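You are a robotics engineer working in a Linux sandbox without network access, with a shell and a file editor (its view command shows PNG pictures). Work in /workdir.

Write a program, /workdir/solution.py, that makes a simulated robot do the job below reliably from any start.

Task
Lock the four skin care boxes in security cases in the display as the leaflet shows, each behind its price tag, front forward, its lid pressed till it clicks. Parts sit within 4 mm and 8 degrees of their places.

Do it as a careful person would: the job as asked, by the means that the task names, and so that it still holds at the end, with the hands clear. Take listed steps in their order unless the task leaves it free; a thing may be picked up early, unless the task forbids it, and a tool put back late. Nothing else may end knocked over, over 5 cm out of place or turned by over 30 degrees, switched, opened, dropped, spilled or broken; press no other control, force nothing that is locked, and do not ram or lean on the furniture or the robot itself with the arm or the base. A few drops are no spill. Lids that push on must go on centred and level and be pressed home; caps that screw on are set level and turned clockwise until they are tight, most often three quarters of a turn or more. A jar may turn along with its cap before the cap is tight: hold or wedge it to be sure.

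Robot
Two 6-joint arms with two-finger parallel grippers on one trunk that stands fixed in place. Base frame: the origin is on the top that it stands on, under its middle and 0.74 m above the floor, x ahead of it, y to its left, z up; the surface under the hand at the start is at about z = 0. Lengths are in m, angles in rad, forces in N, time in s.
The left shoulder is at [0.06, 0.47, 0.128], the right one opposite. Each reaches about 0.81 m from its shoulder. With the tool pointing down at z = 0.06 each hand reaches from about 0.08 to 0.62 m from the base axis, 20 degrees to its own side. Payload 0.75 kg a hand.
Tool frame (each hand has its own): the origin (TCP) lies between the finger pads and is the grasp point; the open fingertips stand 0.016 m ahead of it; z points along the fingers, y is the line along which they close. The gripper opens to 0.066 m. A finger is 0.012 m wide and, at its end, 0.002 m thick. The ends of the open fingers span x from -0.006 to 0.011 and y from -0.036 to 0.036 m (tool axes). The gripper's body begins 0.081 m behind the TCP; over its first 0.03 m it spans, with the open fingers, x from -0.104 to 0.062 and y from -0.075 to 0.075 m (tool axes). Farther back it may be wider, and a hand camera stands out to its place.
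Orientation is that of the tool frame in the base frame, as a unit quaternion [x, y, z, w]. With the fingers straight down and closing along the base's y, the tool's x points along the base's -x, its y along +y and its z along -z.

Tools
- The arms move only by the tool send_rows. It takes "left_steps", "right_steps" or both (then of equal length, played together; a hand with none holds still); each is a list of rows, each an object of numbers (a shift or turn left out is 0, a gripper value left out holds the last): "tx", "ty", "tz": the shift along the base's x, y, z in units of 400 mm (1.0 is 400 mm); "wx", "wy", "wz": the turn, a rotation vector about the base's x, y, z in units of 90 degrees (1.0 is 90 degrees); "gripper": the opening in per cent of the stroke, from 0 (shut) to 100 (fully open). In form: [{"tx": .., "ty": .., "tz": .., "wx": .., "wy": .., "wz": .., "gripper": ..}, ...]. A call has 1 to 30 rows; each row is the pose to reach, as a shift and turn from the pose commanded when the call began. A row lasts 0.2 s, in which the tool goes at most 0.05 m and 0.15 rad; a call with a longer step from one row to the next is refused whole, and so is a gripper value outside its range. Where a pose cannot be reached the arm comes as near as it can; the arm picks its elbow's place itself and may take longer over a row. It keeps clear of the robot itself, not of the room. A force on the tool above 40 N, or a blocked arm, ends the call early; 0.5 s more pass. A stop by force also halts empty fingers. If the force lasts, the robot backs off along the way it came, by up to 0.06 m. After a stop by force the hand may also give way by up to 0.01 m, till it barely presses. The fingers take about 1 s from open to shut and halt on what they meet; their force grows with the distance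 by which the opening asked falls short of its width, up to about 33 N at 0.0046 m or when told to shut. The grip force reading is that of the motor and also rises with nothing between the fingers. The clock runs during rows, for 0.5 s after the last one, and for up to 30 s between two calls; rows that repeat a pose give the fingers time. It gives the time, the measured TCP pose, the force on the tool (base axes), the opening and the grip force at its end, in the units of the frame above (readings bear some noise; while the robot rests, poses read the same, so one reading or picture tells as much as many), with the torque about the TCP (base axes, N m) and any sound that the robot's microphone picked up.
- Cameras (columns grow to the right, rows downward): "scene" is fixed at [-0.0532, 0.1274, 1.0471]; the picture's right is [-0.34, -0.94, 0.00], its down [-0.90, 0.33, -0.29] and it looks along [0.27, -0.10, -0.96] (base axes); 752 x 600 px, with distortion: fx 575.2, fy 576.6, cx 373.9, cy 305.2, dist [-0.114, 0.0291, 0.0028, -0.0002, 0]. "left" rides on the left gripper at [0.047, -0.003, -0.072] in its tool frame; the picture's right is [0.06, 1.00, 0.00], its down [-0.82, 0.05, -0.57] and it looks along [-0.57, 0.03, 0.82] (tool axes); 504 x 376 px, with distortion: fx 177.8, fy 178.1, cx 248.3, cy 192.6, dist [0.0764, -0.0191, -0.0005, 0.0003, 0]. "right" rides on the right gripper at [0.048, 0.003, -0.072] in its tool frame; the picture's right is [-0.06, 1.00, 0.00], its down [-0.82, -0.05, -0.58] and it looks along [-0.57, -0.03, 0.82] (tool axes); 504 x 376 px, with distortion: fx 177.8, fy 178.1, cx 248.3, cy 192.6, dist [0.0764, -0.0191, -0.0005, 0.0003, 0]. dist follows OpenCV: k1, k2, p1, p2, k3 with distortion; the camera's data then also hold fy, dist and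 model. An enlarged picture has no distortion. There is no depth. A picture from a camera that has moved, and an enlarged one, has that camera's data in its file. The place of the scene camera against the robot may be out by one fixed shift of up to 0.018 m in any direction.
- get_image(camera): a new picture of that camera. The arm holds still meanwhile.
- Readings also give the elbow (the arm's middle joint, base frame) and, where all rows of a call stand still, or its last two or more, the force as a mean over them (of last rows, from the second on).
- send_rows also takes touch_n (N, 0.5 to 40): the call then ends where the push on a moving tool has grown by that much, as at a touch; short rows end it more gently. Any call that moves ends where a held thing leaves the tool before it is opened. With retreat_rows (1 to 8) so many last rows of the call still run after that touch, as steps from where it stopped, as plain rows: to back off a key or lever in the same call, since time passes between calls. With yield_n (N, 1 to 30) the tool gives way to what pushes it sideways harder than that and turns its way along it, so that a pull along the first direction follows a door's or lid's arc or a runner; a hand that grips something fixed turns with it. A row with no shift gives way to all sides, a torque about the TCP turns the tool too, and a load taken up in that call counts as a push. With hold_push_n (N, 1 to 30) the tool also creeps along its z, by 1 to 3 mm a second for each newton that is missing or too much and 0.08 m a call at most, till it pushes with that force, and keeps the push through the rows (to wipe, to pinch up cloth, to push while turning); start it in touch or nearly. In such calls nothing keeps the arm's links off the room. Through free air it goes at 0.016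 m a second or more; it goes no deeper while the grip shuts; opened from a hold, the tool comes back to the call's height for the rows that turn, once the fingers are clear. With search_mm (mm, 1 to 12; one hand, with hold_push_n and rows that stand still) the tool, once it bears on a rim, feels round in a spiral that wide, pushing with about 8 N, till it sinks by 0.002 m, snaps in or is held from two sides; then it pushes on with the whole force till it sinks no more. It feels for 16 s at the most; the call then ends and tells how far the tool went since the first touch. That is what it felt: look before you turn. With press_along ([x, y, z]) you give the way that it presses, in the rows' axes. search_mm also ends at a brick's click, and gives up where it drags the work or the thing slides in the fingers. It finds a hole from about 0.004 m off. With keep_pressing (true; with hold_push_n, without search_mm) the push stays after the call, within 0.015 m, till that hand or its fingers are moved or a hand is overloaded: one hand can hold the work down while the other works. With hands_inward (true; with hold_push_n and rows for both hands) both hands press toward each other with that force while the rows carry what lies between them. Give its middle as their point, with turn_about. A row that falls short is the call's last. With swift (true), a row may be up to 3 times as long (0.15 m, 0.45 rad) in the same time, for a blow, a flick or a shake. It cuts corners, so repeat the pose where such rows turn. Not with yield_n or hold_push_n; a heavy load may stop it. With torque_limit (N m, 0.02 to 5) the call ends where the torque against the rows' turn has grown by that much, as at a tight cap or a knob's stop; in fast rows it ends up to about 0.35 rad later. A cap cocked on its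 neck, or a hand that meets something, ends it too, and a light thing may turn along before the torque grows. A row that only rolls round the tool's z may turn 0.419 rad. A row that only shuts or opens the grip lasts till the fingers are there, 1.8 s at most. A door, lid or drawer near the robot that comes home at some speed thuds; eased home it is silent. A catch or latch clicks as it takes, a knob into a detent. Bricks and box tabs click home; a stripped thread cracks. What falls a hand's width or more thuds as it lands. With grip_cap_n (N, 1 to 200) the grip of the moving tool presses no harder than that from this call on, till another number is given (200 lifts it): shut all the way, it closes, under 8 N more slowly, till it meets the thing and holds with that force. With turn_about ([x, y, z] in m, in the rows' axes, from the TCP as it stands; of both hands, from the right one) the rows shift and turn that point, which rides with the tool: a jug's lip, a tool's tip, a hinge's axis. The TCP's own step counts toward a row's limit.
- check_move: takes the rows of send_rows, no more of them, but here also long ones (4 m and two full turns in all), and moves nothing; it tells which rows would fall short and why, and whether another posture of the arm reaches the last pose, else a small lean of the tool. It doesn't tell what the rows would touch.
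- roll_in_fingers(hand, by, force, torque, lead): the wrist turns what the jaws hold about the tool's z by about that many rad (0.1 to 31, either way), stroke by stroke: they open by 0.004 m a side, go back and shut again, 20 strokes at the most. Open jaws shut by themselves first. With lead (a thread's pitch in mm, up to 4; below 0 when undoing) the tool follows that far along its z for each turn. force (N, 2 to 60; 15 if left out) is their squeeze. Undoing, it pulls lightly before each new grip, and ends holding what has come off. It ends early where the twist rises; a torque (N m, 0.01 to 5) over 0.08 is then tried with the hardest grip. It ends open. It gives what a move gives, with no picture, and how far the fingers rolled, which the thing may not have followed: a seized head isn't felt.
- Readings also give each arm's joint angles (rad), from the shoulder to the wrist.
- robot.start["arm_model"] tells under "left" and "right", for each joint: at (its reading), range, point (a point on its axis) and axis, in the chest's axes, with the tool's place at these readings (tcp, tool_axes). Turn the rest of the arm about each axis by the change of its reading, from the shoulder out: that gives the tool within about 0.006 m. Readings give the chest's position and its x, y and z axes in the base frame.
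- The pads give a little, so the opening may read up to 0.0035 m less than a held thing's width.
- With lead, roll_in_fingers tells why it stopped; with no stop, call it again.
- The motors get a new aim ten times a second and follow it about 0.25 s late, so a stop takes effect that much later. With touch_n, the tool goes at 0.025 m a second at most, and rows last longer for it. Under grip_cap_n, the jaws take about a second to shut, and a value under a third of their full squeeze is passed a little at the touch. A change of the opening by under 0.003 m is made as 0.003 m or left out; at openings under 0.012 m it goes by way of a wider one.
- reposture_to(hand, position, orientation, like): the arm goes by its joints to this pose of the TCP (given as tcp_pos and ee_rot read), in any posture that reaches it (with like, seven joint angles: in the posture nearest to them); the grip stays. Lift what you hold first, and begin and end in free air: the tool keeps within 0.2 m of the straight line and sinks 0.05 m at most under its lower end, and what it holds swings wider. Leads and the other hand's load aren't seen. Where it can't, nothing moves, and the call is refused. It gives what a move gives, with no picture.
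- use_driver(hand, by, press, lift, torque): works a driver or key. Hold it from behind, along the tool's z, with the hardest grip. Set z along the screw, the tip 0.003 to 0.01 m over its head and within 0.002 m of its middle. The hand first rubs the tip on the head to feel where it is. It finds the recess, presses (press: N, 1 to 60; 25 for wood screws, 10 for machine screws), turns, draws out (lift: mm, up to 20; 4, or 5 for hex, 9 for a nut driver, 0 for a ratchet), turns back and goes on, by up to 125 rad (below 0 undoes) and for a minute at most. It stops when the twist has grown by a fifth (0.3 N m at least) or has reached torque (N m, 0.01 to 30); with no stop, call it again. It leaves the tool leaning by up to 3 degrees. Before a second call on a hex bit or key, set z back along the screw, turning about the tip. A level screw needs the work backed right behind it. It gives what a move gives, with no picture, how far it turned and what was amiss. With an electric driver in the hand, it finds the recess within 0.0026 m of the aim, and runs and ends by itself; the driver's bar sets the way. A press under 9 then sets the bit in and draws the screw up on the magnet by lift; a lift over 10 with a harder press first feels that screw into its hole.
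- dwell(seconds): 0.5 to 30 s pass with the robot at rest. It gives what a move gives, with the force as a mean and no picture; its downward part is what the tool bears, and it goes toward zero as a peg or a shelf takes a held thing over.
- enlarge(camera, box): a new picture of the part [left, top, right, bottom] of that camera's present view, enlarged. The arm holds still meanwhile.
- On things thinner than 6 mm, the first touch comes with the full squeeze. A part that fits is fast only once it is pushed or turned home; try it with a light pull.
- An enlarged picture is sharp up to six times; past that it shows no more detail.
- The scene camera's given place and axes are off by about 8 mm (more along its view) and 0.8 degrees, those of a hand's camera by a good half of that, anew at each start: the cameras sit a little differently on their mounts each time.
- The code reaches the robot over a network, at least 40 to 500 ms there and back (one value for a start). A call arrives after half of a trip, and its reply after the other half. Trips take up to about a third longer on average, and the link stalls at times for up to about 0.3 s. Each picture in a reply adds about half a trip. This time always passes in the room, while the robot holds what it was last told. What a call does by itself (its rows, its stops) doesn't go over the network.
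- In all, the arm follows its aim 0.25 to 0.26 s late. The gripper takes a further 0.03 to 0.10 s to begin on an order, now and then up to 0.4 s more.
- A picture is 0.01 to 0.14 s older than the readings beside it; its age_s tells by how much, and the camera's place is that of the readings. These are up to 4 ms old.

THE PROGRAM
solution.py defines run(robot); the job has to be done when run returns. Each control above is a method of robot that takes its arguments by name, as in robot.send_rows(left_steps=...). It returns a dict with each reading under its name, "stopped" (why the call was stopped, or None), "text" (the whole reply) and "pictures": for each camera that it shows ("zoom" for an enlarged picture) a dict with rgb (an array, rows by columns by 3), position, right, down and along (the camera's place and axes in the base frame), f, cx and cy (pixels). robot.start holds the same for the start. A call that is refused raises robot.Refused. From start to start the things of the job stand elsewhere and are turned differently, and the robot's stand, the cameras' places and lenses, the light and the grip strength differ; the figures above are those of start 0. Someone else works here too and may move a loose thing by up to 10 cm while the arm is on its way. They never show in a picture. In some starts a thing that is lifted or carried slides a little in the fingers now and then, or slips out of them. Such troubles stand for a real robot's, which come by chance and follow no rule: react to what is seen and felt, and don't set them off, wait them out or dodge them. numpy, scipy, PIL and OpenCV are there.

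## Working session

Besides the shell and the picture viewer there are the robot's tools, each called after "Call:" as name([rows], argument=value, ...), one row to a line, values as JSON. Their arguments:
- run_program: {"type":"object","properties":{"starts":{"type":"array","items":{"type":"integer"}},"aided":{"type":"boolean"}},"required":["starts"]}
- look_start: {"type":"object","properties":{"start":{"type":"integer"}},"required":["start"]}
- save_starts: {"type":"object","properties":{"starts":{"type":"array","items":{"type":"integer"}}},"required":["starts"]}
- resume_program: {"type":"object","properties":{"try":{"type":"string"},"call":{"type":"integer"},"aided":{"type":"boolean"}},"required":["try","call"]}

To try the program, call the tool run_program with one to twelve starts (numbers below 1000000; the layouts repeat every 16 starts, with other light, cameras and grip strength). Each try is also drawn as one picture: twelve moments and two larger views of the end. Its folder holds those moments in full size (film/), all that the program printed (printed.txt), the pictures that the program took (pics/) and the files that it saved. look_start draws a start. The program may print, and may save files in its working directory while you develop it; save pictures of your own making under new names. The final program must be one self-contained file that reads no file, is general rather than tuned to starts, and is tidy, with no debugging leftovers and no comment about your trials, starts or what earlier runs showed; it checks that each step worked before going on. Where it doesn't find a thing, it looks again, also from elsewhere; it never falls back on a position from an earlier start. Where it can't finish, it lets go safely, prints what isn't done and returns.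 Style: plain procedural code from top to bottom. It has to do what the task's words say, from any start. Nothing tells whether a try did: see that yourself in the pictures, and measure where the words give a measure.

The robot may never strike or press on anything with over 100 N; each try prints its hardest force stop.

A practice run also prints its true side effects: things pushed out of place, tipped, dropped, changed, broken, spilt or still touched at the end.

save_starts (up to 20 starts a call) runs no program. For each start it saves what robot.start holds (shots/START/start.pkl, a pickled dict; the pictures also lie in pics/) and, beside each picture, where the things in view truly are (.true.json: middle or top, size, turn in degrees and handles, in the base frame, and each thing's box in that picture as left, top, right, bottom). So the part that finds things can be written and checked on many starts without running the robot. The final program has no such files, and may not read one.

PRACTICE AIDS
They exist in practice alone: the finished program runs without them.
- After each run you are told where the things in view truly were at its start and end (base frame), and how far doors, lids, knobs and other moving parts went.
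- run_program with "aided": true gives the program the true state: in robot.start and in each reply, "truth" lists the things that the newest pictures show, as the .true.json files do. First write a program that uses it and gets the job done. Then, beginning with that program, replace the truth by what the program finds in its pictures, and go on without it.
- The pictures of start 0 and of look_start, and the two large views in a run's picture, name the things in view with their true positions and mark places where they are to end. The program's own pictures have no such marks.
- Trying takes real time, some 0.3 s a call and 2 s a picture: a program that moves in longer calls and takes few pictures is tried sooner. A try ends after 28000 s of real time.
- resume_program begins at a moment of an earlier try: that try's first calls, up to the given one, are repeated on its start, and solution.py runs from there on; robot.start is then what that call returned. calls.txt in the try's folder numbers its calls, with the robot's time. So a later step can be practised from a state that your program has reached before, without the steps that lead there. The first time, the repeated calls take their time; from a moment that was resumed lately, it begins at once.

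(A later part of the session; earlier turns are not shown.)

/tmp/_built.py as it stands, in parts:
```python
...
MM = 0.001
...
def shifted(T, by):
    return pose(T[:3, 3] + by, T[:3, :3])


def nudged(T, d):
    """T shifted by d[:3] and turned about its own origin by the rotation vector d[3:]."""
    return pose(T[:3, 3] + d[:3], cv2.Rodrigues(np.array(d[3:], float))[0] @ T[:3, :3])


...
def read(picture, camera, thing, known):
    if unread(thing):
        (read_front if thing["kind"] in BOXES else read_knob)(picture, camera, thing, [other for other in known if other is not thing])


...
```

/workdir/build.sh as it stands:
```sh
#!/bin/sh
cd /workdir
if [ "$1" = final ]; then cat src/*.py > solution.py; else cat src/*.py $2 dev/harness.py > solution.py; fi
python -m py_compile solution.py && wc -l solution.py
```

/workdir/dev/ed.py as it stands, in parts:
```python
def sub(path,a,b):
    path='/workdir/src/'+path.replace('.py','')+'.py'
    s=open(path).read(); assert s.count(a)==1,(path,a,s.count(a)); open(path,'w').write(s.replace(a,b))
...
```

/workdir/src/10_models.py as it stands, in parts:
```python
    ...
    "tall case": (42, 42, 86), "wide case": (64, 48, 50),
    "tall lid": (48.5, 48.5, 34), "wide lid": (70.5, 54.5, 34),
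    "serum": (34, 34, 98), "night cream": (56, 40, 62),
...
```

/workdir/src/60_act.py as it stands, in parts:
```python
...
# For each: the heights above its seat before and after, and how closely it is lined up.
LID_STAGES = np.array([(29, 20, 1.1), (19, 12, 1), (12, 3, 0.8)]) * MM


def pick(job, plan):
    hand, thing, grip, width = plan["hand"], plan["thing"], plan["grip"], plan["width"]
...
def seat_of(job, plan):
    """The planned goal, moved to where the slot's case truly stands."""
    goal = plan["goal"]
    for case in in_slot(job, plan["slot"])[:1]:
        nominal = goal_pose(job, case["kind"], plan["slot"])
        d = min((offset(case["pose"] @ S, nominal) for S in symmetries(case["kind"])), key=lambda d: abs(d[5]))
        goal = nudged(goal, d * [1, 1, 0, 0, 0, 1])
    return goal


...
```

```bash
cd /workdir && cat src/20_vision* src/25_search*
```

```text
# ---------------------------------------------------------------- fitting shapes to pictures

def prepare(raw):
    """A picture without distortion, with its camera's given pose."""
    rgb = raw["rgb"].astype(np.float32)
    h, w = rgb.shape[:2]
    free = np.ones((h, w), np.uint8)
    if "dist" in raw:
        given = np.array([[raw["f"], 0, raw["cx"]], [0, raw["fy"], raw["cy"]], [0, 0, 1]])
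        plain = np.array([[raw["f"], 0, raw["cx"]], [0, raw["f"], raw["cy"]], [0, 0, 1]])
        u, v = cv2.initUndistortRectifyMap(given, np.array(raw["dist"], float), None, plain, (w, h), cv2.CV_32FC1)
        rgb = cv2.remap(rgb, u, v, cv2.INTER_CUBIC, borderMode=cv2.BORDER_REPLICATE)
        free = ((u >= 0) & (u <= w - 1) & (v >= 0) & (v <= h - 1)).astype(np.uint8)
    free = cv2.erode(free, np.ones((5, 5), np.uint8), borderValue=0)
    axes = Rotation.from_matrix(np.c_[raw["right"], raw["down"], raw["along"]]).as_matrix()
    return dict(rgb=cv2.GaussianBlur(rgb, (0, 0), 0.6), free=free, f=raw["f"], barrel=raw.get("dist", [0, 0])[:2],
                centre=np.array([raw["cx"], raw["cy"]]), given=pose(raw["position"], axes))


def project(picture, camera, points):
    """Pixels and depths of points."""
    local = (np.asarray(points) - camera[:3, 3]) @ camera[:3, :3]
    depth = np.maximum(local[..., 2], 1e-3)
    return picture["centre"] + picture["f"] * local[..., :2] / depth[..., None], depth


def pixels_at(image, uv):
    flat = uv.reshape(len(uv), -1, 2).astype(np.float32)
    values = cv2.remap(image, flat, None, cv2.INTER_LINEAR, borderMode=cv2.BORDER_REPLICATE)
    return values.reshape(uv.shape[:-1] + image.shape[2:])


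def in_view(picture, uv):
    h, w = picture["free"].shape
    at = np.clip(np.rint(uv), 0, [w - 1, h - 1]).astype(int)
    return picture["free"][at[..., 1], at[..., 0]] > 0


def solid_blocks(things):
    return [(thing["pose"] @ pose(middle), size) for thing in things for middle, size in SHAPE[thing["kind"]]["blocks"]]


def hidden(eye, points, blocks, margin=-0.3 * MM):
    """Which points have one of the blocks between them and the eye."""
    result = np.zeros(len(points), bool)
    for T, size in blocks:
        start = (eye - T[:3, 3]) @ T[:3, :3]
        way = (points - eye) @ T[:3, :3] + 1e-12
        a, b = (-size / 2 - margin - start) / way, (size / 2 + margin - start) / way
        enter, leave = np.minimum(a, b).max(axis=1), np.maximum(a, b).min(axis=1)
        result |= (enter < leave) & (leave > 0) & (enter < 1)
    return result


def visible_edges(picture, camera, thing, others=()):
    """The edge samples of a thing that the picture should show."""
    T, eye = thing["pose"], camera[:3, 3]
    shape = SHAPE[thing["kind"] + " side on" * side_on(thing, eye)]
    sight = unit(place(inverse(T), eye) - shape["point"])
    facing, beyond = (shape["normal"] * sight).sum(1), (shape["other"] * sight).sum(1)
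    higher = (shape["normal"] - shape["other"]) @ T[2, :3] > 0.7
    keep = np.flatnonzero((facing > 0) & ((beyond <= 0) | (higher & (beyond > 0.1))))
    points = place(T, shape["point"][keep])
    uv, depth = project(picture, camera, points)
    good = in_view(picture, uv) & (depth > 0.02)
    if good.any():
        good[good] = ~(hidden(eye, points[good], [(T @ pose(middle), size) for middle, size in shape["blocks"]])
                       | hidden(eye, points[good], solid_blocks(o for o in others if o is not thing), 0.5 * MM))
    keep, points, uv, depth = keep[good], points[good], uv[good], depth[good]
    run = project(picture, camera, points + MM * shape["along"][keep] @ T[:3, :3].T)[0] - uv
    across = unit(run)[:, ::-1] * [-1, 1]
    inward = project(picture, camera, points + MM * shape["inward"][keep] @ T[:3, :3].T)[0] - uv
    reach = (across * inward).sum(1)
    return dict(point=shape["point"][keep], uv=uv, depth=depth, run=run, across=across * np.where(reach < 0, -1, 1)[:, None],
                colour=np.where(beyond[keep, None] <= 0, shape["outline"][keep], shape["crease"][keep]),
                width=shape["width"][keep] / MM * np.abs(reach), line=shape["width"][keep] > 0,
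                sure=beyond[keep] <= 0, number=shape["number"][keep], weight=np.clip(norm(run) * 4 / 5, 0, 1))


def edge_response(picture, edges, reach):
    """How well each sample's edge shows at whole pixels from -reach to reach across it."""
    gap = np.where(edges["line"], np.clip(np.rint(edges["width"] / 2 + 1.3), 2, 6), 1).astype(int)
    pad = int(gap.max())
    steps = np.arange(-reach - pad, reach + pad + 1)
    run = unit(edges["run"]) * np.clip(norm(edges["run"]) * 0.8, 0.8, 3)[:, None]
    uv = (edges["uv"][:, None, None] + steps[:, None, None] * edges["across"][:, None, None]
          + np.arange(-2, 3)[:, None] * run[:, None, None])
    profile = np.einsum("nstc,nc->ns", pixels_at(picture["rgb"], uv), edges["colour"]) / 5
    at = np.arange(pad, pad + 2 * reach + 1)
    inner = np.take_along_axis(profile, at + gap[:, None], axis=1)
    outer = np.take_along_axis(profile, at - gap[:, None], axis=1)
    ridge = 1.5 * (profile[:, at] - 0.65 * np.maximum(inner, outer) - 0.35 * np.minimum(inner, outer))
    response = np.where(edges["line"][:, None], ridge, inner - outer)
    return response * in_view(picture, uv[:, at, 2])


def edge_points(picture, edges, reach):
    """For each sample, the best edge within reach: its distance in pixels and how far to trust it."""
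    response = edge_response(picture, edges, reach + 1)
    before, middle, after = response[:, :-2], response[:, 1:-1], response[:, 2:]
    steps = np.arange(-reach, reach + 1)
    merit = np.sqrt(np.maximum(middle, 0)) * np.exp(-0.7 * (steps / reach) ** 2)
    merit *= (middle >= before) & (middle > after) & (before != 0) & (after != 0)
    best = merit.argmax(axis=1)
    rows = np.arange(len(best))
    a, b, c = before[rows, best], middle[rows, best], after[rows, best]
    distance = steps[best] + np.clip(0.5 * (a - c) / np.minimum(a - 2 * b + c, -1e-6), -0.5, 0.5)
    return distance, np.clip((b - 2.0) / 6.0, 0, 1) * (merit[rows, best] > 0)


def pixel_gradient(picture, camera, points, across):
    """Change of each point's pixel across its edge per metre that the point moves."""
    local = (points - camera[:3, 3]) @ camera[:3, :3]
    slope = np.c_[across, -(across * local[:, :2]).sum(1) / local[:, 2]] * (picture["f"] / local[:, 2:])
    return slope @ camera[:3, :3].T


def steady(T):
    """A camera whose pose is not to be refined."""
    return dict(pose=T, cov=spread(0.001, 0.001))


def fit(pictures, camera, things, reaches=(8, 5, 3, 2, 2), others=()):
    """Refine a camera and things on pictures of that camera.

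    Each is a dict with a pose and its covariance; an optional "prior" is the pose that the covariance
    belongs to.  A thing marked "held" rides with the camera.  Refined copies come back, the things
    with "support", the share of their expected edges that was found, and "seen", the amount of them.
    """
    bodies = [dict(body) for body in [camera] + list(things)]
    priors = [body.pop("prior", body["pose"]) for body in bodies]
    trusts = [np.linalg.inv(body["cov"]) for body in bodies]
    first = bodies[0]["pose"]
    size = 6 * len(bodies)
    for reach in reaches:
        found = []
        for k, thing in enumerate(bodies[1:], 1):
            for picture in pictures:
                edges = visible_edges(picture, bodies[0]["pose"], thing, bodies[1:] + list(others))
                if len(edges["uv"]) >= 4:
                    distance, trust = edge_points(picture, edges, reach)
                    share = np.bincount(edges["number"], edges["weight"])[edges["number"]]
                    noise = 0.3 ** 2 + (0.15 * MM * picture["f"] / edges["depth"]) ** 2
                    found.append(dict(edges, k=k, picture=picture, trust=trust, noise=noise,
                                      goal=edges["uv"] + distance[:, None] * edges["across"],
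                                      worth=edges["weight"] / np.maximum(1, share / 3) / noise))
        for narrow in (1.0, 0.7, 0.5):
            H, g = np.zeros((size, size)), np.zeros(size)
            eye = bodies[0]["pose"]
            carried = eye @ inverse(first)
            for k, body in enumerate(bodies):
                block = slice(6 * k, 6 * k + 6)
                H[block, block] += trusts[k]
                g[block] += trusts[k] @ offset(carried @ priors[k] if body.get("held") else priors[k], body["pose"])
            for m in found:
                thing = bodies[m["k"]]
                points = place(thing["pose"], m["point"])
                m["miss"] = ((m["goal"] - project(m["picture"], eye, points)[0]) * m["across"]).sum(1)
                slope = pixel_gradient(m["picture"], eye, points, m["across"])
                J = np.c_[-slope, -np.cross(points - eye[:3, 3], slope), slope, np.cross(points - thing["pose"][:3, 3], slope)]
                if thing.get("held"):
                    J[:, :6] = 0
                scale = np.maximum(0.5 * reach * narrow, 1.5 * np.sqrt(m["noise"]))
                w = m["worth"] * m["trust"] / (1 + (m["miss"] / scale) ** 2) ** 2
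                at = np.r_[0:6, 6 * m["k"]:6 * m["k"] + 6]
                H[np.ix_(at, at)] += (J.T * w) @ J
                g[at] += (J.T * w) @ m["miss"]
            step = np.linalg.solve(H, g).reshape(-1, 6)
            for body, d in zip(bodies, step):
                body["pose"] = nudged(body["pose"], d)
            for thing in bodies[1:]:
                if thing.get("held"):
                    thing["pose"] = bodies[0]["pose"] @ inverse(eye) @ thing["pose"]
    cov = np.linalg.inv(H)
    for k, body in enumerate(bodies):
        own = [m for m in found if m["k"] == k]
        body["cov"] = cov[6 * k:6 * k + 6, 6 * k:6 * k + 6]
        body["seen"] = sum(m["weight"] @ m["sure"] for m in own)
        matched = sum((m["weight"] * m["trust"]) @ (m["sure"] & (m["miss"] ** 2 < 9 * m["noise"])) for m in own)
        body["support"] = min(1, matched / max(body["seen"], 1e-6) * (1.25 if side_on(body, eye[:3, 3]) else 1))
    return bodies[0], bodies[1:]


def best_shifts(picture, edge_sets, radius, step, count=3):
    """The shifts in pixels under which the edges match the picture best, with their scores from 0 to 1."""
    edges = {key: np.concatenate([e[key] for e in edge_sets]) for key in edge_sets[0]}
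    if edges["weight"].sum() < 3:
        return []
    marks = np.linspace(0, edges["weight"].sum(), int(min(edges["weight"].sum() * 1.5, 260)) + 2)[1:-1]
    edges = {key: value[np.searchsorted(np.cumsum(edges["weight"]), marks)] for key, value in edges.items()}
    if ("soft", step) not in picture:
        picture["soft", step] = cv2.GaussianBlur(picture["rgb"], (0, 0), 0.55 * step)
    ticks = np.arange(-int(radius / step), int(radius / step) + 1) * step
    shifts = np.stack(np.meshgrid(ticks, ticks), axis=-1)
    uv = (edges["uv"][:, None] + shifts.reshape(-1, 2)).astype(np.float32)
    gap = np.where(edges["line"], np.maximum(edges["width"] / 2 + 1.3, 1.3 * step), max(1, 0.7 * step))
    side = (gap[:, None] * edges["across"])[:, None].astype(np.float32)
    inner, middle, outer = [(pixels_at(picture["soft", step], uv + s * side) @ edges["colour"][:, :, None].astype(np.float32))[..., 0]
                            for s in (1, 0, -1)]
    response = np.where(edges["line"][:, None], 2 * (middle - 0.65 * np.maximum(inner, outer) - 0.35 * np.minimum(inner, outer)), inner - outer)
    score = np.where(in_view(picture, uv), np.tanh(np.maximum(response, -5) / 10), 0.1).mean(axis=0).reshape(len(ticks), -1)
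    score = (score * (1 - 0.15 * (norm(shifts) / radius) ** 2)).astype(np.float32)
    peaks = np.argwhere(score >= cv2.dilate(score, np.ones((5, 5), np.uint8)))
    peaks = sorted(peaks, key=lambda at: -score[at[0], at[1]])[:count]
    return [(shifts[i, j], float(score[i, j])) for i, j in peaks]


def swung(picture, camera, uv, shift):
    """The camera turned so that what it shows at uv moves by shift."""
    before, after = [unit(np.r_[at - picture["centre"], picture["f"]]) for at in (uv, uv + shift)]
    return nudged(camera, np.r_[0, 0, 0, camera[:3, :3] @ np.cross(after, before)])


def align(picture, camera, things, others, blur):
    """Fit a camera whose aim may be out by so many pixels; the best fit comes back."""
    eye = camera["pose"]
    guesses = [(0, eye)]
    if blur > 4:
        step = max(2, round(blur / 12))
        roll = 2 * np.sqrt(eye[:3, 2] @ camera["cov"][3:, 3:] @ eye[:3, 2])
        guesses = []
        for turn in np.arange(-int(roll / 0.04), int(roll / 0.04) + 1) * 0.04:
            rolled = eye @ pose(R=rot_z(turn))
            edges = [visible_edges(picture, rolled, thing, others) for thing in things if not thing.get("held")]
            for shift, score in best_shifts(picture, edges, blur, step) if edges else []:
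                middle = np.concatenate([e["uv"] for e in edges]).mean(axis=0)
                guesses.append((score, swung(picture, rolled, middle, shift)))
        guesses = sorted(guesses, key=lambda guess: -guess[0])[:4] or [(0, eye)]
    fits = []
    for _, guess in guesses:
        start = [dict(thing, pose=guess @ inverse(eye) @ thing["pose"]) if thing.get("held") else thing for thing in things]
        fits.append(fit([picture], dict(camera, pose=guess, prior=eye), start, (8, 6, 4, 3, 2, 2) if blur > 4 else (5, 3, 2, 2), others))
        if match(fits[-1][1]) > 0.75:
            break
    return max(fits, key=lambda result: match(result[1]))


def match(things):
    """The share of the expected edges of these fitted things that was found, if they are enough to go by."""
    seen = np.array([min(thing["seen"], 60) * (not thing.get("held")) for thing in things])
    return seen @ [thing["support"] for thing in things] / max(seen.sum(), 14)


# ---------------------------------------------------------------- searching a picture for things

COUNT = {"leaflet": 1, "display": 1, "serum": 1, "night cream": 1, "day cream": 1, "sun fluid": 1,
         "tall lid": 2, "wide lid": 2, "tall case": 2, "wide case": 2}
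# A material's hue, how far it may stray, and its least and greatest lightness, all against the table's colour.
MATERIAL = {"leaflet": ((0.90, 0.97, 1.13), 0.1, 0.95, 3.0), "display": ((0.87, 0.95, 1.18), 0.25, 0.05, 0.75),
            "serum": ((0.80, 0.70, 1.50), 0.25, 0.15, 1.6), "night cream": ((1.77, 0.54, 0.69), 0.33, 0.15, 1.6),
            "day cream": ((0.40, 1.16, 1.45), 0.33, 0.15, 1.6), "sun fluid": ((1.60, 0.94, 0.46), 0.33, 0.15, 1.6),
            "lid": ((0.87, 0.95, 1.18), 0.25, 0.05, 0.75), "knob": ((0.82, 0.95, 1.23), 0.13, 0.7, 1.6),
            "case": ((0.85, 0.96, 1.19), 0.13, 0.5, 1.3)}
CELL = 4 * MM
TABLE = np.stack(np.meshgrid(np.arange(-0.08, 0.84, CELL), np.arange(-0.62, 0.62, CELL), [0.0], indexing="ij"), axis=-1)[:, :, 0]
# The robot's own feet on the table: middle and radius.
FEET = (((0.0, 0.0), 0.05), ((0.06, 0.47), 0.1), ((0.06, -0.47), 0.1))


def material_of(kind):
    return kind if kind in MATERIAL else kind.split()[1]


def resting(shift_mm, turn_deg):
    """Covariance of a thing that rests on something level."""
    return spread(np.array([shift_mm, shift_mm, 0.15]), np.array([0.05, 0.05, turn_deg]))


def table_colour(picture, camera):
    """The commonest colour where the table should show, dark ones left aside."""
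    uv, depth = project(picture, camera, TABLE[25:140:4, 35:-35:4])
    colours = np.log(np.maximum(pixels_at(picture["rgb"], uv)[in_view(picture, uv) & (depth > 0.02)], 1))
    if len(colours) < 20:
        return np.array([130.0, 118.0, 96.0])
    light = colours.mean(axis=1, keepdims=True)
    marks = np.c_[(colours - light) / 0.05, light / 0.3][light[:, 0] > np.percentile(light, 80) - 0.9]
    near = norm(marks[:, None] - marks) < 1
    middle = np.median(marks[near[near.sum(axis=1).argmax()]], axis=0)
    return np.exp(middle[:3] * 0.05 + middle[3] * 0.3)


def likeness(picture, camera, material, points):
    """How much the picture shows this material at these points, from 0 to 1."""
    if "table" not in picture:
        picture["table"] = table_colour(picture, camera)
    hue, stray, dim, bright = MATERIAL[material]
    uv, depth = project(picture, camera, points)
    colour = np.maximum(pixels_at(picture["rgb"], uv), 1) / picture["table"]
    light = colour.mean(axis=-1)
    alike = np.exp(-(norm(colour / light[..., None] - hue) / stray) ** 4)
    return alike * np.clip(np.minimum(light - dim, bright - light) / 0.1 + 0.5, 0, 1) * in_view(picture, uv) * (depth > 0.02)


def blurred(grid, width):
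    return cv2.GaussianBlur(grid, (0, 0), width / CELL, borderType=cv2.BORDER_CONSTANT)


def footprint(kind, T):
    """Weights on the table's cells round a thing's middle: for those under it, and against those just beside it."""
    ticks = np.arange(-50, 51) * CELL
    beyond = (np.abs(np.stack(np.meshgrid(ticks, ticks, indexing="ij"), axis=-1) @ T[:2, :2]) - SIZE[kind][:2] / 2).max(axis=-1)
    under, beside = beyond < 0, (beyond > 8 * MM) & (beyond < 28 * MM)
    return under / under.sum() - beside / beside.sum()


def seeds(picture, camera, kind, known, fallen):
    """Places where a patch of this kind's material shows.  An upright lid is told by its knob, the display by its footprint."""
    material, width = material_of(kind), np.sqrt(SIZE[kind][:2].prod())
    height = solid_blocks([dict(kind=kind, pose=stances(kind, False)[0])])[0][0][2, 3]
    points = TABLE + UP * (SIZE[kind][2] if material == "lid" else height)
    alike = likeness(picture, camera, material, points)
    shown = in_view(picture, project(picture, camera, points)[0])
    tested = shown & ((alike > 0.05) | (material == "display"))
    shown[tested] = ~hidden(camera[:3, 3], points[tested] + 0.02 * (points[tested] - camera[:3, 3]), solid_blocks(known), 3 * MM)
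    for middle, radius in FEET:
        shown[norm(TABLE[..., :2] - middle) < radius] = False
    alike = alike * shown
    merits = [blurred(alike, 0.3 * width) - 0.7 * blurred(alike, 0.9 * width)]
    if material == "lid":
        hole = cv2.morphologyEx(alike, cv2.MORPH_CLOSE, np.ones((8, 8), np.uint8), borderValue=0) - alike
        merits = [blurred(hole * likeness(picture, camera, "knob", points), 8 * MM)] + merits * fallen
    if material == "display":
        merits = [np.max([cv2.filter2D(alike - 0.5 * shown, -1, footprint(kind, T), borderType=cv2.BORDER_CONSTANT)
                          for T in stances(kind, False)[::2]], axis=0)]
    places, span = [], 2 * int(0.4 * width / CELL) + 1
    for merit in merits:
        peaks = np.argwhere((merit >= cv2.dilate(merit, np.ones((span, span), np.uint8))) & (merit > 0.1))
        for i, j in sorted(peaks, key=lambda at: -merit[at[0], at[1]])[:4 if kind in MATERIAL else 12]:
            patch = alike * (norm(points - points[i, j]) < 1.2 * SIZE[kind].max())
            point = np.tensordot(patch, points) / patch.sum() if kind in BOXES else points[i, j]
            places.append(sighted(picture, camera, project(picture, camera, point)[0], height))
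    return places


def stances(kind, fallen):
    """The ways in which a thing can rest on the table."""
    size = SIZE[kind]
    if kind == "leaflet":
        return [pose(UP * 0.135, rot_z(a * DEG) @ rot_x(60 * DEG)) for a in range(-130, -49, 5)]
    if kind == "display":
        return [pose(UP * size[2] / 2, rot_z(a * DEG)) for a in range(-130, -49, 5)]
    square = size[0] == size[1]
    ways = [(np.eye(3), size[2], 90 if square else 180)]
    if fallen:
        round_about = 180 if kind in BOXES else 360
        ways += [(rot_x(90 * DEG), size[1], round_about)] + [(rot_y(90 * DEG), size[0], round_about)] * (not square)
        ways += [(rot_x(180 * DEG), size[2], ways[0][2])] * (kind not in BOXES)
    return [pose(UP * height / 2, rot_z(a * DEG) @ R) for R, height, turn in ways for a in range(0, turn, 15)]


def filled(picture, camera, thing, known):
    """How much of a thing's opaque body shows its material."""
    T, size = solid_blocks([thing])[0]
    points = place(T, np.array(list(itertools.product((-0.35, 0, 0.35), repeat=3))) * size)
    points = points[in_view(picture, project(picture, camera, points)[0]) & ~hidden(camera[:3, 3], points, solid_blocks(known))]
    return likeness(picture, camera, material_of(thing["kind"]), points[None]).mean() if len(points) else 0.0


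def best_near(picture, camera, kind, seed, known, fallen):
    """The pose near a seed in which a thing of this kind fits the picture best."""
    eye = camera["pose"]
    uv, depth = project(picture, eye, seed)
    radius = {"display": 0.03, "leaflet": 0.13}.get(kind, 12 * MM + 0.22 * SIZE[kind].max()) * picture["f"] / depth
    guesses = []
    for T in stances(kind, fallen):
        body = solid_blocks([dict(kind=kind, pose=T)])[0][0][:3, 3]
        edges = visible_edges(picture, eye, dict(kind=kind, pose=shifted(T, sighted(picture, eye, uv, body[2]) - body)), known)
        for shift, score in best_shifts(picture, [edges], radius, max(1, round(radius / 11)), 2):
            guesses.append((score, shifted(T, sighted(picture, eye, uv + shift, body[2]) - body)))
    fits = []
    first = int(np.clip(0.3 * radius, 3, 9))
    for _, T in sorted(guesses, key=lambda guess: -guess[0])[:6 if fallen or kind in ("display", "leaflet") else 3]:
        refined, (thing,) = fit([picture], camera, [dict(kind=kind, pose=T, cov=resting(30, 20))], (first, first // 2 + 1, 2, 2), known)
        merit = thing["support"] * min(1, 0.4 + filled(picture, refined["pose"], thing, known)) * min(1, thing["seen"] / 18)
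        middle = sighted(picture, eye, project(picture, refined["pose"], thing["pose"][:3, 3])[0], T[2, 3])
        fits.append(dict(thing, merit=merit, pose=pose(middle, thing["pose"][:3, :3]), cov=resting(10, 5)))
    return max(fits, key=lambda thing: thing["merit"], default=None)


def sighted(picture, camera, uv, height):
    """The point at this height that a pixel shows."""
    ray = camera[:3, :3] @ np.r_[uv - picture["centre"], picture["f"]]
    return camera[:3, 3] + ray * (height - camera[2, 3]) / min(ray[2], -1e-3)


def overlap(a, b):
    """Whether two things would stand in each other."""
    return clearance([pose()], bounds([a]), bounds([b])) < -6 * MM


def search(picture, camera, wanted, known, least, fallen=False):
    """Look all over a picture for the wanted kinds (one entry a thing); those that fit with more than the least merit come back."""
    wanted, found = list(wanted), []
    for material in MATERIAL:
        kinds = [kind for kind in COUNT if kind in wanted and material_of(kind) == material]
        others = list(known) + found
        places = seeds(picture, camera["pose"], kinds[0], others, fallen) if kinds else []
        options = [best_near(picture, camera, kind, seed, others, fallen) for seed in places for kind in kinds]
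        for thing in sorted(filter(None, options), key=lambda thing: -thing["merit"]):
            if thing["merit"] > least and thing["kind"] in wanted and not any(overlap(thing, o) for o in list(known) + found):
                wanted.remove(thing["kind"])
                found.append(thing)
    return found


# ---------------------------------------------------------------- reading a box's front and a lid's top

# Bands of light print on a face: from and to in shares of its height, counted from the top, and strength.
PRINT_BACK = ((0.11, 0.56, 0.25), (0.63, 0.91, 1.0))
PRINT_FRONT = {"serum": ((0.31, 0.43, 0.4), (0.55, 0.62, 1.0), (0.75, 0.81, 0.3)),
               "sun fluid": ((0.31, 0.43, 0.3), (0.49, 0.67, 1.0), (0.75, 0.81, 0.25)),
               "night cream": ((0.28, 0.41, 0.6), (0.45, 0.72, 1.0), (0.75, 0.8, 0.3)),
               "day cream": ((0.28, 0.41, 0.7), (0.45, 0.72, 0.9), (0.75, 0.8, 0.3))}
INK = {"serum": (0.3, 0.7, 0), "night cream": (0, 0.6, 0.4), "day cream": (0.9, 0.1, 0), "sun fluid": (0, 0.3, 0.7)}


def symmetries(kind, tumbled=False):
    """The turns that map a thing's outline on itself."""
    turns = [rot_z(a * DEG) for a in range(0, 360, 90 if SIZE[kind][0] == SIZE[kind][1] else 180)]
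    return [pose(R=R) for R in turns + [R @ rot_x(np.pi) for R in turns] * tumbled]


def print_match(picture, camera, kind, T, bands, known):
    """How well the face of a box towards its -y shows these bands of print between plain margins; 0 where it isn't seen well."""
    share = np.linspace(0.06, 0.95, 60)
    across, down = np.meshgrid(np.linspace(-0.45, 0.45, 19), share)
    points = place(T, np.stack([across, np.full_like(down, -0.5), 0.5 - down], axis=-1) * SIZE[kind])
    uv = project(picture, camera, points)[0]
    slant = -T[:3, 1] @ unit(camera[:3, 3] - points[30, 9])
    per_mm = np.array([uv[30, -1] - uv[30, 0], uv[-1, 9] - uv[0, 9]]) * MM / (0.9 * SIZE[kind][[0, 2], None])
    clear = in_view(picture, uv).ravel() & ~hidden(camera[:3, 3], points.reshape(-1, 3), bounds(known), MM)
    if slant < 0.1 or clear.mean() < 0.97 or abs(np.linalg.det(per_mm)) < 0.3 * norm(per_mm).max():
        return 0.0
    ink, pattern = pixels_at(picture["rgb"], uv) @ INK[kind], sum(level * ((share > a) & (share < b)) for a, b, level in bands)
    profiles = np.c_[ink[:, 3:-3].mean(axis=1), ink[:, [0, -1]].mean(axis=1), np.convolve(pattern, np.hanning(6), "same")]
    trend = np.vander(share, 2)
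    seen, margins, wanted = (profiles - trend @ np.linalg.lstsq(trend, profiles, rcond=None)[0]).T
    return seen @ unit(wanted) / np.sqrt(seen @ seen + margins @ margins + 1.2 ** 2 * len(seen))


def read_front(picture, camera, thing, others):
    """Turn a box's frame so that its printed front lies towards -y, if the picture tells.  It counts as read once two views agree."""
    kind = thing["kind"]
    poses = [thing["pose"] @ S for S in symmetries(kind, thing.get("tumbled", False))]
    scores = np.array([print_match(picture, camera, kind, T, PRINT_FRONT[kind], others)
                       + print_match(picture, camera, kind, T @ pose(R=rot_z(np.pi)), PRINT_BACK, others) for T in poses])
    second, best = np.sort(scores)[-2:]
    if best > 0.58 and best - second > 0.25:
        T, before = poses[scores.argmax()], thing.get("views", []) if scores.argmax() == 0 else []
        views = before + [place(inverse(T), camera[:3, 3])]
        thing.update(pose=T, views=views, read=norm(views[-1] - views).max() > 0.05)


def read_knob(picture, camera, thing, others):
    """Turn a lid's frame so that its knob lies towards +z, if the picture tells."""
    T, top = thing["pose"], SIZE[thing["kind"]][2] / 2
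    sight = unit(camera[:3, 3] - T[:3, 3])
    away, facing = sorted([T, T @ pose(-UP * LID_KNOB, rot_x(np.pi))], key=lambda T: T[:3, 2] @ sight)
    points = place(facing, np.r_[circle(0, 0, top, 6 * MM, 8), circle(0, 0, top - LID_KNOB, 17 * MM, 8)])
    uv = project(picture, camera, points)[0]
    if facing[:3, 2] @ sight > 0.35 and in_view(picture, uv).all() and not hidden(camera[:3, 3], points, solid_blocks(others), MM).any():
        knob, face = (pixels_at(picture["rgb"], uv.reshape(2, 8, 2)) @ LIGHT + 3)
        true = facing if np.sort(knob / face)[2] > 1.25 else away
        thing.update(pose=shifted(true, UP * (T[2, 3] - true[2, 3])), read=True)


def unread(thing):
    """Whether a thing's outline leaves open which way round it is."""
    return not thing.get("read") and (thing["kind"] in BOXES or "lid" in thing["kind"] and thing.get("tumbled", False))


def read(picture, camera, thing, known):
    if unread(thing):
        (read_front if thing["kind"] in BOXES else read_knob)(picture, camera, thing, [other for other in known if other is not thing])
```

```bash
cd /workdir && cat src/70_find* src/90_main* && cat dev/q18.py dev/ed.py
```

```text
# ---------------------------------------------------------------- looking again

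HEADINGS = np.arange(8) * np.pi / 4


def visit(job, point, headings, back, height, focus=()):
    """Take the hand that gets there best to where its camera looks at a point from one of these headings."""
    views = [(hand, pose(point * [1, 1, 0] + rot_z(a) @ (back, 0, height), rot_z(a) @ rot_x(np.pi))) for hand in HANDS for a in headings]
    views = [(hand, T) for hand, T in views if room(joints_for(job, hand, T)) > 0.06
             and clearance([T], hand_blocks(STROKE), obstacles(job)) > 0.02 and let_near(job, hand, T, 10 * MM)]
    if not views:
        return None
    hand, T = max(views, key=lambda view: min(room(joints_for(job, *view)), 0.5) - 0.1 * job[view[0]]["parked"])
    park(job, other_hand(hand))
    travel(job, hand, T, STROKE, height)
    for thing in filter(confirmed, focus) if look(job, hand, focus) else ():
        read(job[hand]["picture"], job[hand]["eye"]["pose"], thing, on_table(job))
    return hand


def go_round(job, thing):
    """Look at a thing from its sides till its print or its knob tells which way round it is."""
    T, kind = thing["pose"], thing["kind"]
    axes = [2] if "lid" in kind else [1, 0] if SIZE[kind][0] == SIZE[kind][1] else [1]
    sides = [bearing(sign * T[:3, i]) for i in axes for sign in (-1, 1)]
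    for (turn, height), side in itertools.product(((0, 0.15), (0.6, 0.15), (-0.6, 0.15), (0, 0.2)), sides):
        if unread(thing) and not thing.get("missed"):
            visit(job, thing["pose"][:3, 3], [side + turn], 0.1, height, [thing])
    if thing.get("missed") or unread(thing) and thing.get("failures", 0) < 2:
        raise Trouble("it is not seen which way round the %s is" % kind)


def absent(job):
    """The kinds of the things whose place isn't known, one entry a thing."""
    there = [thing["kind"] for thing in job["things"] if not thing.get("lost")]
    return [kind for kind in COUNT if kind != "leaflet" for _ in range(COUNT[kind] - there.count(kind))]


def uncovered(job):
    """The parts that lie loose or uppermost in their slot."""
    return [thing for thing in parts_among(on_table(job)) if thing.get("slot") is None or in_slot(job, thing["slot"])[-1] is thing]


def lose(job, thing):
    """A thing is not where it was thought to be.  What was under it in its slot has to be looked at again."""
    slot = thing.get("slot")
    thing.update(lost=True, missed=False, slot=None, tumbled=thing.get("tumbled") or slot is not None)
    for other in in_slot(job, slot)[-1:]:
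        other["missed"] = True


def take_in(job, thing, found):
    """Enter where a thing was found.  One that has fallen truly into its place may stay there."""
    lose(job, thing)
    before, kind, T = dict(thing), thing["kind"], found["pose"]
    tumbled = not upright(T) or "case" not in kind and (before["tumbled"] or "lid" in kind)
    thing.update(pose=T, cov=found["cov"] + resting(1, 1), lost=False, read=False, views=[], tumbled=tumbled)
    for slot in seats_for(job, kind) if "pose" in before and "display" not in absent(job) else ():
        goal = goal_pose(job, kind, slot)
        d = offset(turned_like(T, goal, kind), goal)
        if "case" in kind:
            seated = norm(d[:2]) < 2.5 * MM and abs(d[2]) < 4 * MM and norm(d[3:]) < 3 * DEG
        elif kind in BOXES:
            seated = kind in parts_of(slot) and before.get("read") and norm(offset(before["pose"], goal)[3:]) < 25 * DEG
        else:
            seated = before.get("clicked")
        if seated and norm(d[:2]) < 4 * MM and abs(d[2]) < 7 * MM and norm(d[3:]) < 7 * DEG:
            thing.update(pose=goal, slot=slot, read=True, tumbled=False)
            in_slot(job, slot)[-2:][0]["missed"] = False


def check_in_scene(job, picture, thing):
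    """See whether the scene camera shows a thing where it is thought to be; where that isn't plain, enlarge."""
    others, outline = on_table(without(job, thing)), silhouettes(picture, job["scene"]["pose"], [thing], 0)
    _, (new,) = fit([picture], job["scene"], [dict(thing, cov=resting(1, 1.5))], (2, 2), others)
    if (new["support"] < 0.8 or thing.get("missed")) and (outline & robot_cover(job, picture)).sum() < 0.3 * outline.sum():
        zoom = enlarged(job, picture, thing["pose"][:3, 3])
        _, (new,) = fit([zoom], job["scene"], [dict(thing, cov=thing["cov"] + resting(3, 4))], (10, 7, 4, 3, 2), others)
        if new["seen"] > 20:
            thing["missed"] = new["support"] < (0.45 if over_display(job, thing["pose"][:3, 3]) else 0.65)
        if new["seen"] > 20 and not thing["missed"] and thing.get("slot") is None:
            thing.update(pose=new["pose"], cov=new["cov"] + resting(1.5, 1))


def examine(job, thing, fits):
    """Have a hand camera look at the likeliest fit from the far side, and rate all the fits anew."""
    before, point = dict(thing), fits[0]["pose"][:3, 3]
    away, height = bearing(point - job["scene"]["pose"][:3, 3]), max(0.16, point[2] + 0.11)
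    try:
        thing.update(pose=fits[0]["pose"], lost=False, missed=True, slot=None)
        hand = visit(job, point, away + HEADINGS[:5] - np.pi / 2, 0.08, height) or visit(job, point, HEADINGS, 0.02, height + 0.04)
        if hand:
            fits = [cross_checked(without(job, thing), job[hand]["picture"], job[hand]["eye"], guess) for guess in fits]
            park(job, hand)
    finally:
        thing.update(pose=before["pose"], lost=before.get("lost"), missed=before.get("missed"), slot=before.get("slot"))
    return sorted(fits, key=lambda found: -found["merit"])


def find_again(job, picture, thing):
    """Search the scene camera's picture for a thing, and make sure of it from a second side."""
    fits = fits_in_scene(without(job, thing), picture, thing["kind"], 0.8 if thing.get("failures", 0) < 3 else 2)
    fits = examine(job, thing, fits) if fits else []
    if fits and fits[0]["merit"] > 0.55:
        take_in(job, thing, fits[0])
        read(fits[0]["zoom"], job["scene"]["pose"], thing, on_table(job))


def survey(job):
    """Check the things in the scene camera's picture, and search it for those that are no longer where they were."""
    for hand in HANDS:
        park(job, hand)
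    picture = picture_of(job, "scene")
    for thing in uncovered(job):
        check_in_scene(job, picture, thing)
    for thing in sorted(job["things"], key=lambda thing: not thing.get("lost")):
        if thing.get("missed") and not thing.get("lost"):
            check_in_scene(job, picture, thing)
        if thing.get("missed") and not thing.get("clicked") or thing.get("lost"):
            find_again(job, picture, thing)


def check_by_hand(job):
    """Have a hand camera look at the things that are in doubt.  True if they are all there."""
    doubted = [thing for thing in on_table(job) if thing.get("missed")]
    for thing in doubted:
        hand = visit(job, thing["pose"][:3, 3], HEADINGS, 0.02, 0.19, [thing])
        thing["missed"] = False
        if not (hand and confirmed(thing)) if thing.get("slot") is None else hand and thing["seen"] > 15 and thing["support"] < 0.35:
            lose(job, thing)
    return not any(thing.get("lost") for thing in doubted)


def hunt(job):
    """Search with the hand cameras for what the scene camera doesn't show, first where it was last.  Each find is looked at again."""
    places = [thing["pose"][:3, 3] for thing in job["things"] if thing.get("lost")]
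    places += [np.array([x, y * side, 0]) for side in (1, -1) for x, y in ((0.32, 0.1), (0.42, 0.28), (0.26, 0.34), (0.25, 0.5), (0.14, 0.15))]
    for headings, point in itertools.product((HEADINGS[::2], HEADINGS[1::2]), places):
        hand = visit(job, point, headings, 0.02, 0.19) if absent(job) else None
        fallen = any(thing.get("lost") and thing.get("tumbled") for thing in job["things"])
        for found in search(job[hand]["picture"], job[hand]["eye"], absent(job), on_table(job), 0.65, fallen) if hand else ():
            if found["seen"] > 17:
                lost = [thing for thing in job["things"] if thing.get("lost") and thing["kind"] == found["kind"]]
                thing = lost[0] if lost else dict(kind=found["kind"])
                job["things"] += [] if lost else [thing]
                take_in(job, thing, found)
                thing["missed"] = True
        check_by_hand(job)


# ---------------------------------------------------------------- the job

MOST_FAILURES = 8


def begin(robot):
    """Clear the scene camera's view, find the things and calibrate the hands."""
    job = dict(robot=robot, reply=robot.start, things=[])
    for hand in HANDS:
        job[hand] = dict(errors=np.zeros(len(ERROR_SIZE)), doubt=np.diag(ERROR_SIZE ** 2), looked_at=np.zeros(6),
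                         load=None, opening=STROKE, lag_up=LAG_UP.copy(), lag_down=LAG_DOWN.copy(), parked=True, failed=[],
                         command=reading(job, hand), berth=best_berth(hand, prepare(robot.start["pictures"]["scene"])))
        try:
            reposture(job, hand, berths(hand)[0])
            reposture(job, hand, job[hand]["berth"])
        except robot.Refused:
            job[hand]["parked"] = False
    first_survey(job)
    for hand in HANDS:
        at_start, picture = dict(job, reply=robot.start), prepare(robot.start["pictures"][hand])
        given = inverse(reading(at_start, hand)) @ picture["given"]
        mounts = [camera_mount(picture, given)]
        if mounts[0][0] < 0.8:
            mounts.append(camera_mount(picture_of(job, hand), given))
        job[hand]["mount"] = max(mounts, key=lambda mount: mount[0])[1]
        look(at_start, hand, picture=picture)
    return job


def next_pairs(job):
    """The parts to move next, each with a slot that lacks it: a held one, a fallen one, else those of the first step that isn't finished."""
    loose = [thing for thing in parts_among(on_table(job)) if thing.get("slot") is None and thing.get("failures", 0) < MOST_FAILURES]
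    strays = [thing for thing in loose if thing.get("tumbled") and thing.get("failures", 0) < 4]
    for thing in [thing for thing in job["things"] if thing.get("held")] + [thing for thing in strays if not upright(thing["pose"])]:
        return [(thing, slot) for slot in range(len(POCKETS)) if thing["kind"] in lacking(job, slot)]
    pairs = [(thing, slot) for slot in range(len(POCKETS)) for thing in loose if lacking(job, slot)[:1] == [thing["kind"]]]
    pairs = [(thing, slot) for thing, slot in pairs if len(in_slot(job, slot)) == min(len(in_slot(job, other)) for _, other in pairs)]
    return [pair for pair in pairs if among(pair[0], strays)] or pairs


def recover(job):
    """After a step that failed: rise clear and find out what the hands hold.  True if they are empty."""
    for hand in HANDS:
        arm, load = job[hand], job[hand]["load"]
        if load and not grasping(job, hand, arm["width"]):
            load.update(pose=tool_now(job, hand) @ inverse(arm["grip"]), held=False, lost=True, tumbled=True)
            arm["load"] = load = None
        if not arm["parked"]:
            if not load:
                set_opening(job, hand, max(job["reply"][hand + "_width"], arm["opening"]))
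            now = tool_now(job, hand)
            glide(job, hand, shifted(now, UP * max(0.01 * (now[2, 3] < 0.2), 0.16 - now[2, 3])))
        if load:
            arm["setbacks"] += 1
            if not arm["synced"]:
                reposture(job, hand, reading(job, hand))
            look(job, hand)
            if arm["setbacks"] < 3:
                return False
            set_aside(job, hand)
    return True


def look_over(job):
    """Make sure where all the things are."""
    for _ in range(3 * ("display" not in absent(job))):
        survey(job)
        if check_by_hand(job):
            break
    hunt(job)


def work(job):
    """Move part after part.  After any trouble, set down what is held and look everything over; so also at the end."""
    robot, troubled, checked = job["robot"], bool(absent(job)), False
    for _ in range(70):
        thing = None
        try:
            if (troubled or any(other.get("missed") for other in on_table(job))) and recover(job):
                look_over(job)
                troubled = False
            pairs = [] if "display" in absent(job) else next_pairs(job)
            if not pairs and checked:
                return
            checked = not pairs
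            troubled = troubled or checked
            for thing, _ in pairs:
                if unread(thing) and not thing.get("held"):
                    go_round(job, thing)
            if pairs:
                thing = pairs[0][0]
                plan = plan_move(job, pairs)
                thing = plan["thing"]
                if not thing.get("held"):
                    pick(job, plan)
                    lift(job, plan["hand"])
                put(job, plan)
                thing["failures"] = thing.get("failures", 0) + (not plan.get("helps", True))
        except (Trouble, robot.Refused):
            troubled = True
            if thing:
                thing["failures"] = thing.get("failures", 0) + 1


def run(robot):
    job = begin(robot)
    work(job)
    for hand in HANDS:
        try:
            if job[hand]["load"]:
                set_aside(job, hand)
            park(job, hand)
        except (Trouble, robot.Refused) as trouble:
            print("Not done: the %s hand is not clear (%s)." % (hand, trouble))
    for slot, (_, _, box) in enumerate(POCKETS):
        for kind in lacking(job, slot):
            print("Not done: the %s is not in its place behind the %s tag." % (kind, box))
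    if not any(lacking(job, slot) for slot in range(len(POCKETS))):
        print("All four boxes are locked in their cases.")
exec(open('/workdir/dev/lib.py').read())
sys.path.insert(0,'dev'); import q16,os
seen=set(); k=0
for r in sorted(glob.glob('runs/04[1-9]*')+glob.glob('runs/03[3-9]*')+glob.glob('runs/02[0-4]*')):
    fs=sorted(glob.glob(r+'/pics/*_scene.png'))
    if len(fs)<2 or not os.path.exists(r+'/moves.pkl') or 'FIRST' not in open(r+'/log.txt').read(): continue
    s=int(r.split('start')[1].split('_')[0])
    if s in seen: continue
    seen.add(s); k+=1
    if k%2!=int(sys.argv[1]): continue
    n=int(fs[1].split('/')[-1][:3])
    reply=[m[3] for m in pickle.load(open(r+'/moves.pkl','rb')) if m[0]<=n][-1]
    P=prepare(load_pic(fs[1])); camera,plates=calibrated(P)
    cov=robot_cover(dict(reply=reply,scene=camera),P)
    out=[]
    for pic in (P,):
        things=search(pic,camera,[k for k in COUNT for _ in range(COUNT[k])],[],0.38)
        found=[(''.join(w[0] for w in t['kind'].split()),t['pose'][:2,3]*1000) for t in parts_among(things)]
        T=q16.T[s%16]
        ph=[(k,c) for k,c in found if not any(norm(c-o)<15 for o in T[k])]
        mi=[(k,o) for k in T for o in T[k] if not any(kk==k and norm(c-o)<15 for kk,c in found)]
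        out.append((ph,mi)); low=[(t['kind'],round(t['merit'],2),round(t['seen'])) for t in things if t['seen']<20 or t['merit']<0.6]
    print(r,*out,low,flush=True)
def sub(path,a,b):
    path='/workdir/src/'+path.replace('.py','')+'.py'
    s=open(path).read(); assert s.count(a)==1,(path,a,s.count(a)); open(path,'w').write(s.replace(a,b))
def redef(path,name,text):
    """replace a top-level def"""
    import re
    path='/workdir/src/'+path.replace('.py','')+'.py'; s=open(path).read()
    m=re.search(r'^def %s\(.*?(?=^\S|\Z)'%name,s,re.S|re.M) if False else None
    a=s.index('def %s('%name); assert a==0 or s[a-1]=='\n'
    m=re.search(r'\n\n\n(?=\S)|\Z',s[a:]); b=a+m.start()
    open(path,'w').write(s[:a]+text.strip('\n')+('\n' if b==len(s) else '')+s[b:] if text else s[:a]+s[b:].lstrip('\n'))
```

```bash
cd /workdir && python - <<'E'
exec(open('/workdir/dev/ed.py').read())
sub('10_models','"tall lid": (48.5, 48.5, 34), "wide lid": (70.5, 54.5, 34)','"tall lid": (48, 48, 34), "wide lid": (70, 54, 34)')
sub('25_search','min(1, thing["seen"] / 18)','min(1, thing["seen"] / 15)')
sub('60_act','''        goal = nudged(goal, d * [1, 1, 0, 0, 0, 1])
    return goal
''','''        goal = nudged(goal, d * [1, 1, 0, 0, 0, 1])
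    return shifted(goal, (goal @ plan["grip"])[:3, 0] * [1, 1, 0] * LID_NEARER * ("lid" in plan["thing"]["kind"]))
''')
sub('60_act','''LID_STAGES = np.array([(29, 20, 1.1), (19, 12, 1), (12, 3, 0.8)]) * MM
''','''LID_STAGES = np.array([(29, 20, 1.1), (19, 12, 1), (12, 3, 0.8)]) * MM
# By this much a held lid's dark outline looks nearer to the hand's camera than the lid is.
LID_NEARER = 0.55 * MM
''')
E
./build.sh && (python dev/q18.py 0 > /tmp/q18_0.txt 2>&1 & python dev/q18.py 1 > /tmp/q18_1.txt 2>&1; wait; cat /tmp/q18_0.txt /tmp/q18_1.txt | grep -v '(\[\], \[\]) \[\]')
```

```text
2303 solution.py
runs/020_start36 ([], []) [('serum', np.float64(0.96), 17)]
runs/020_start40 ([], [('wl', array([ 123., -157.]))]) []
runs/033_start202 ([], []) [('leaflet', np.float64(0.54), 151)]
runs/033_start211 ([], []) [('night cream', np.float64(0.96), 17), ('tall lid', 1, 18), ('tall lid', np.float64(0.44), 23), ('tall case', np.float64(0.79), 19)]
runs/033_start223 ([], []) [('display', np.float64(0.55), 170), ('wide case', np.float64(0.56), 67)]
runs/033_start264 ([], [('tc', array([ 417., -195.]))]) [('day cream', np.float64(0.88), 18), ('sun fluid', np.float64(0.96), 19), ('tall lid', 1, 19), ('tall case', np.float64(0.82), 18)]
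runs/033_start282 ([('tl', array([ 288.906, -128.119])), ('wc', array([ 221.07 , -177.099]))], [('tc', array([ 272., -234.])), ('wc', array([319., -86.])), ('tl', array([ 252., -305.]))]) [('day cream', 1, 19), ('sun fluid', np.float64(0.91), 19), ('tall lid', 1, 19), ('tall lid', np.float64(0.4), 20), ('wide case', np.float64(0.41), 30)]
runs/033_start356 ([], [('tc', array([ 328., -228.]))]) [('serum', np.float64(0.54), 17), ('night cream', np.float64(0.58), 14), ('day cream', np.float64(0.91), 15), ('sun fluid', 1, 18), ('wide lid', 1, 18), ('tall lid', np.float64(0.98), 15), ('tall lid', np.float64(0.92), 17), ('tall case', np.float64(0.58), 24)]
runs/034_start113 ([], [('s', array([ 115., -245.]))]) [('tall case', np.float64(0.59), 29)]
runs/034_start207 ([], []) [('leaflet', np.float64(0.56), 164)]
runs/034_start330 ([], [('wl', array([222., 383.]))]) [('tall case', np.float64(0.58), 61)]
runs/038_start127 ([], []) [('day cream', 1, 20)]
runs/038_start129 ([], []) [('serum', np.float64(0.88), 20)]
runs/038_start131 ([], []) [('serum', np.float64(0.94), 19)]
runs/038_start133 ([], []) [('serum', 1, 19)]
runs/038_start135 ([], [('tc', array([359., 420.]))]) [('wide lid', 1, 17)]
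runs/041_start140 ([], []) [('serum', 1, 16)]
runs/041_start142 ([], []) [('serum', np.float64(0.91), 20)]
runs/041_start144 ([], [('tl', array([ 68., 194.]))]) [('display', np.float64(0.42), 93), ('serum', np.float64(0.99), 18), ('night cream', np.float64(0.54), 16), ('day cream', np.float64(0.98), 15), ('sun fluid', np.float64(0.96), 15), ('tall lid', 1, 19), ('wide lid', 1, 17), ('wide case', np.float64(0.57), 25), ('tall case', np.float64(0.49), 17), ('wide case', np.float64(0.47), 28)]
runs/048_start147 ([], []) [('serum', 1, 19), ('night cream', 1, 20)]
runs/048_start149 ([], []) [('serum', 1, 18)]
runs/048_start157 ([], []) [('serum', 1, 19)]
runs/049_start161 ([], []) [('serum', np.float64(0.73), 18), ('wide case', np.float64(0.56), 44)]
runs/049_start165 ([], []) [('serum', 1, 19), ('night cream', 1, 19), ('day cream', np.float64(0.9), 17), ('sun fluid', np.float64(0.94), 18)]
runs/020_start33 ([], []) [('serum', np.float64(0.92), 19)]
runs/020_start35 ([], []) [('wide case', np.float64(0.59), 40)]
runs/020_start37 ([], []) [('serum', np.float64(0.92), 20)]
runs/020_start39 ([], []) [('sun fluid', 1, 20)]
runs/022_start107 ([], [('tl', array([ 64., 160.]))]) [('serum', 1, 20)]
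runs/033_start209 ([], [('s', array([ 115., -245.]))]) []
runs/033_start218 ([], [('tc', array([301., 380.])), ('tl', array([ 252., -305.]))]) [('serum', np.float64(0.98), 18), ('night cream', 1, 16), ('day cream', np.float64(0.98), 15), ('sun fluid', np.float64(0.98), 15), ('wide lid', np.float64(0.82), 18), ('tall lid', np.float64(0.7), 16), ('tall case', np.float64(0.53), 18)]
runs/033_start235 ([], [('nc', array([ 272., -310.])), ('tl', array([ 64., 160.]))]) [('serum', 1, 18), ('day cream', np.float64(0.9), 14), ('sun fluid', np.float64(0.99), 15), ('wide lid', 1, 17), ('tall lid', np.float64(0.77), 18), ('tall case', np.float64(0.71), 15), ('tall case', np.float64(0.55), 17)]
runs/033_start279 ([], [('wc', array([346., 310.]))]) [('display', np.float64(0.46), 127), ('day cream', 1, 19)]
runs/033_start299 ([], [('tc', array([ 329., -199.])), ('tl', array([ 302., -417.]))]) [('wide lid', np.float64(0.49), 31)]
runs/033_start359 ([], [('tc', array([359., 420.]))]) []
runs/034_start115 ([], []) [('day cream', np.float64(0.88), 18), ('sun fluid', np.float64(0.71), 18), ('wide lid', np.float64(0.53), 31)]
runs/034_start243 ([], []) [('serum', np.float64(0.93), 19)]
runs/035_start228 ([], []) [('serum', np.float64(0.89), 18)]
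runs/035_start271 ([], []) [('serum', 1, 19)]
runs/038_start124 ([], []) [('serum', np.float64(0.99), 19)]
runs/038_start126 ([], []) [('serum', np.float64(0.73), 16)]
runs/038_start130 ([], []) [('serum', np.float64(0.99), 19), ('sun fluid', 1, 19), ('wide case', np.float64(0.58), 39)]
runs/041_start139 ([], []) [('serum', np.float64(0.81), 18)]
runs/041_start141 ([], []) [('serum', np.float64(0.74), 18)]
runs/041_start143 ([], []) [('serum', np.float64(0.93), 19)]
runs/041_start145 ([], []) [('serum', np.float64(0.79), 18), ('tall case', np.float64(0.57), 31), ('wide case', np.float64(0.56), 41)]
runs/048_start146 ([], []) [('serum', 1, 16), ('night cream', np.float64(0.71), 13), ('day cream', np.float64(0.9), 15), ('sun fluid', np.float64(0.96), 17), ('wide lid', np.float64(0.95), 15), ('tall lid', np.float64(0.94), 14), ('tall lid', np.float64(0.81), 18), ('tall case', np.float64(0.85), 19), ('tall case', np.float64(0.75), 16)]
runs/048_start152 ([], []) [('serum', np.float64(0.88), 19), ('night cream', 1, 17), ('day cream', np.float64(0.98), 19), ('tall lid', np.float64(0.8), 12)]
runs/048_start156 ([], []) [('serum', np.float64(0.55), 16)]
runs/049_start158 ([], [('s', array([  43., -187.])), ('wl', array([  52., -327.]))]) [('tall lid', 1, 19)]
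runs/049_start162 ([], []) [('serum', np.float64(0.93), 17), ('night cream', np.float64(0.94), 18), ('day cream', np.float64(0.83), 17), ('sun fluid', 1, 16)]
```

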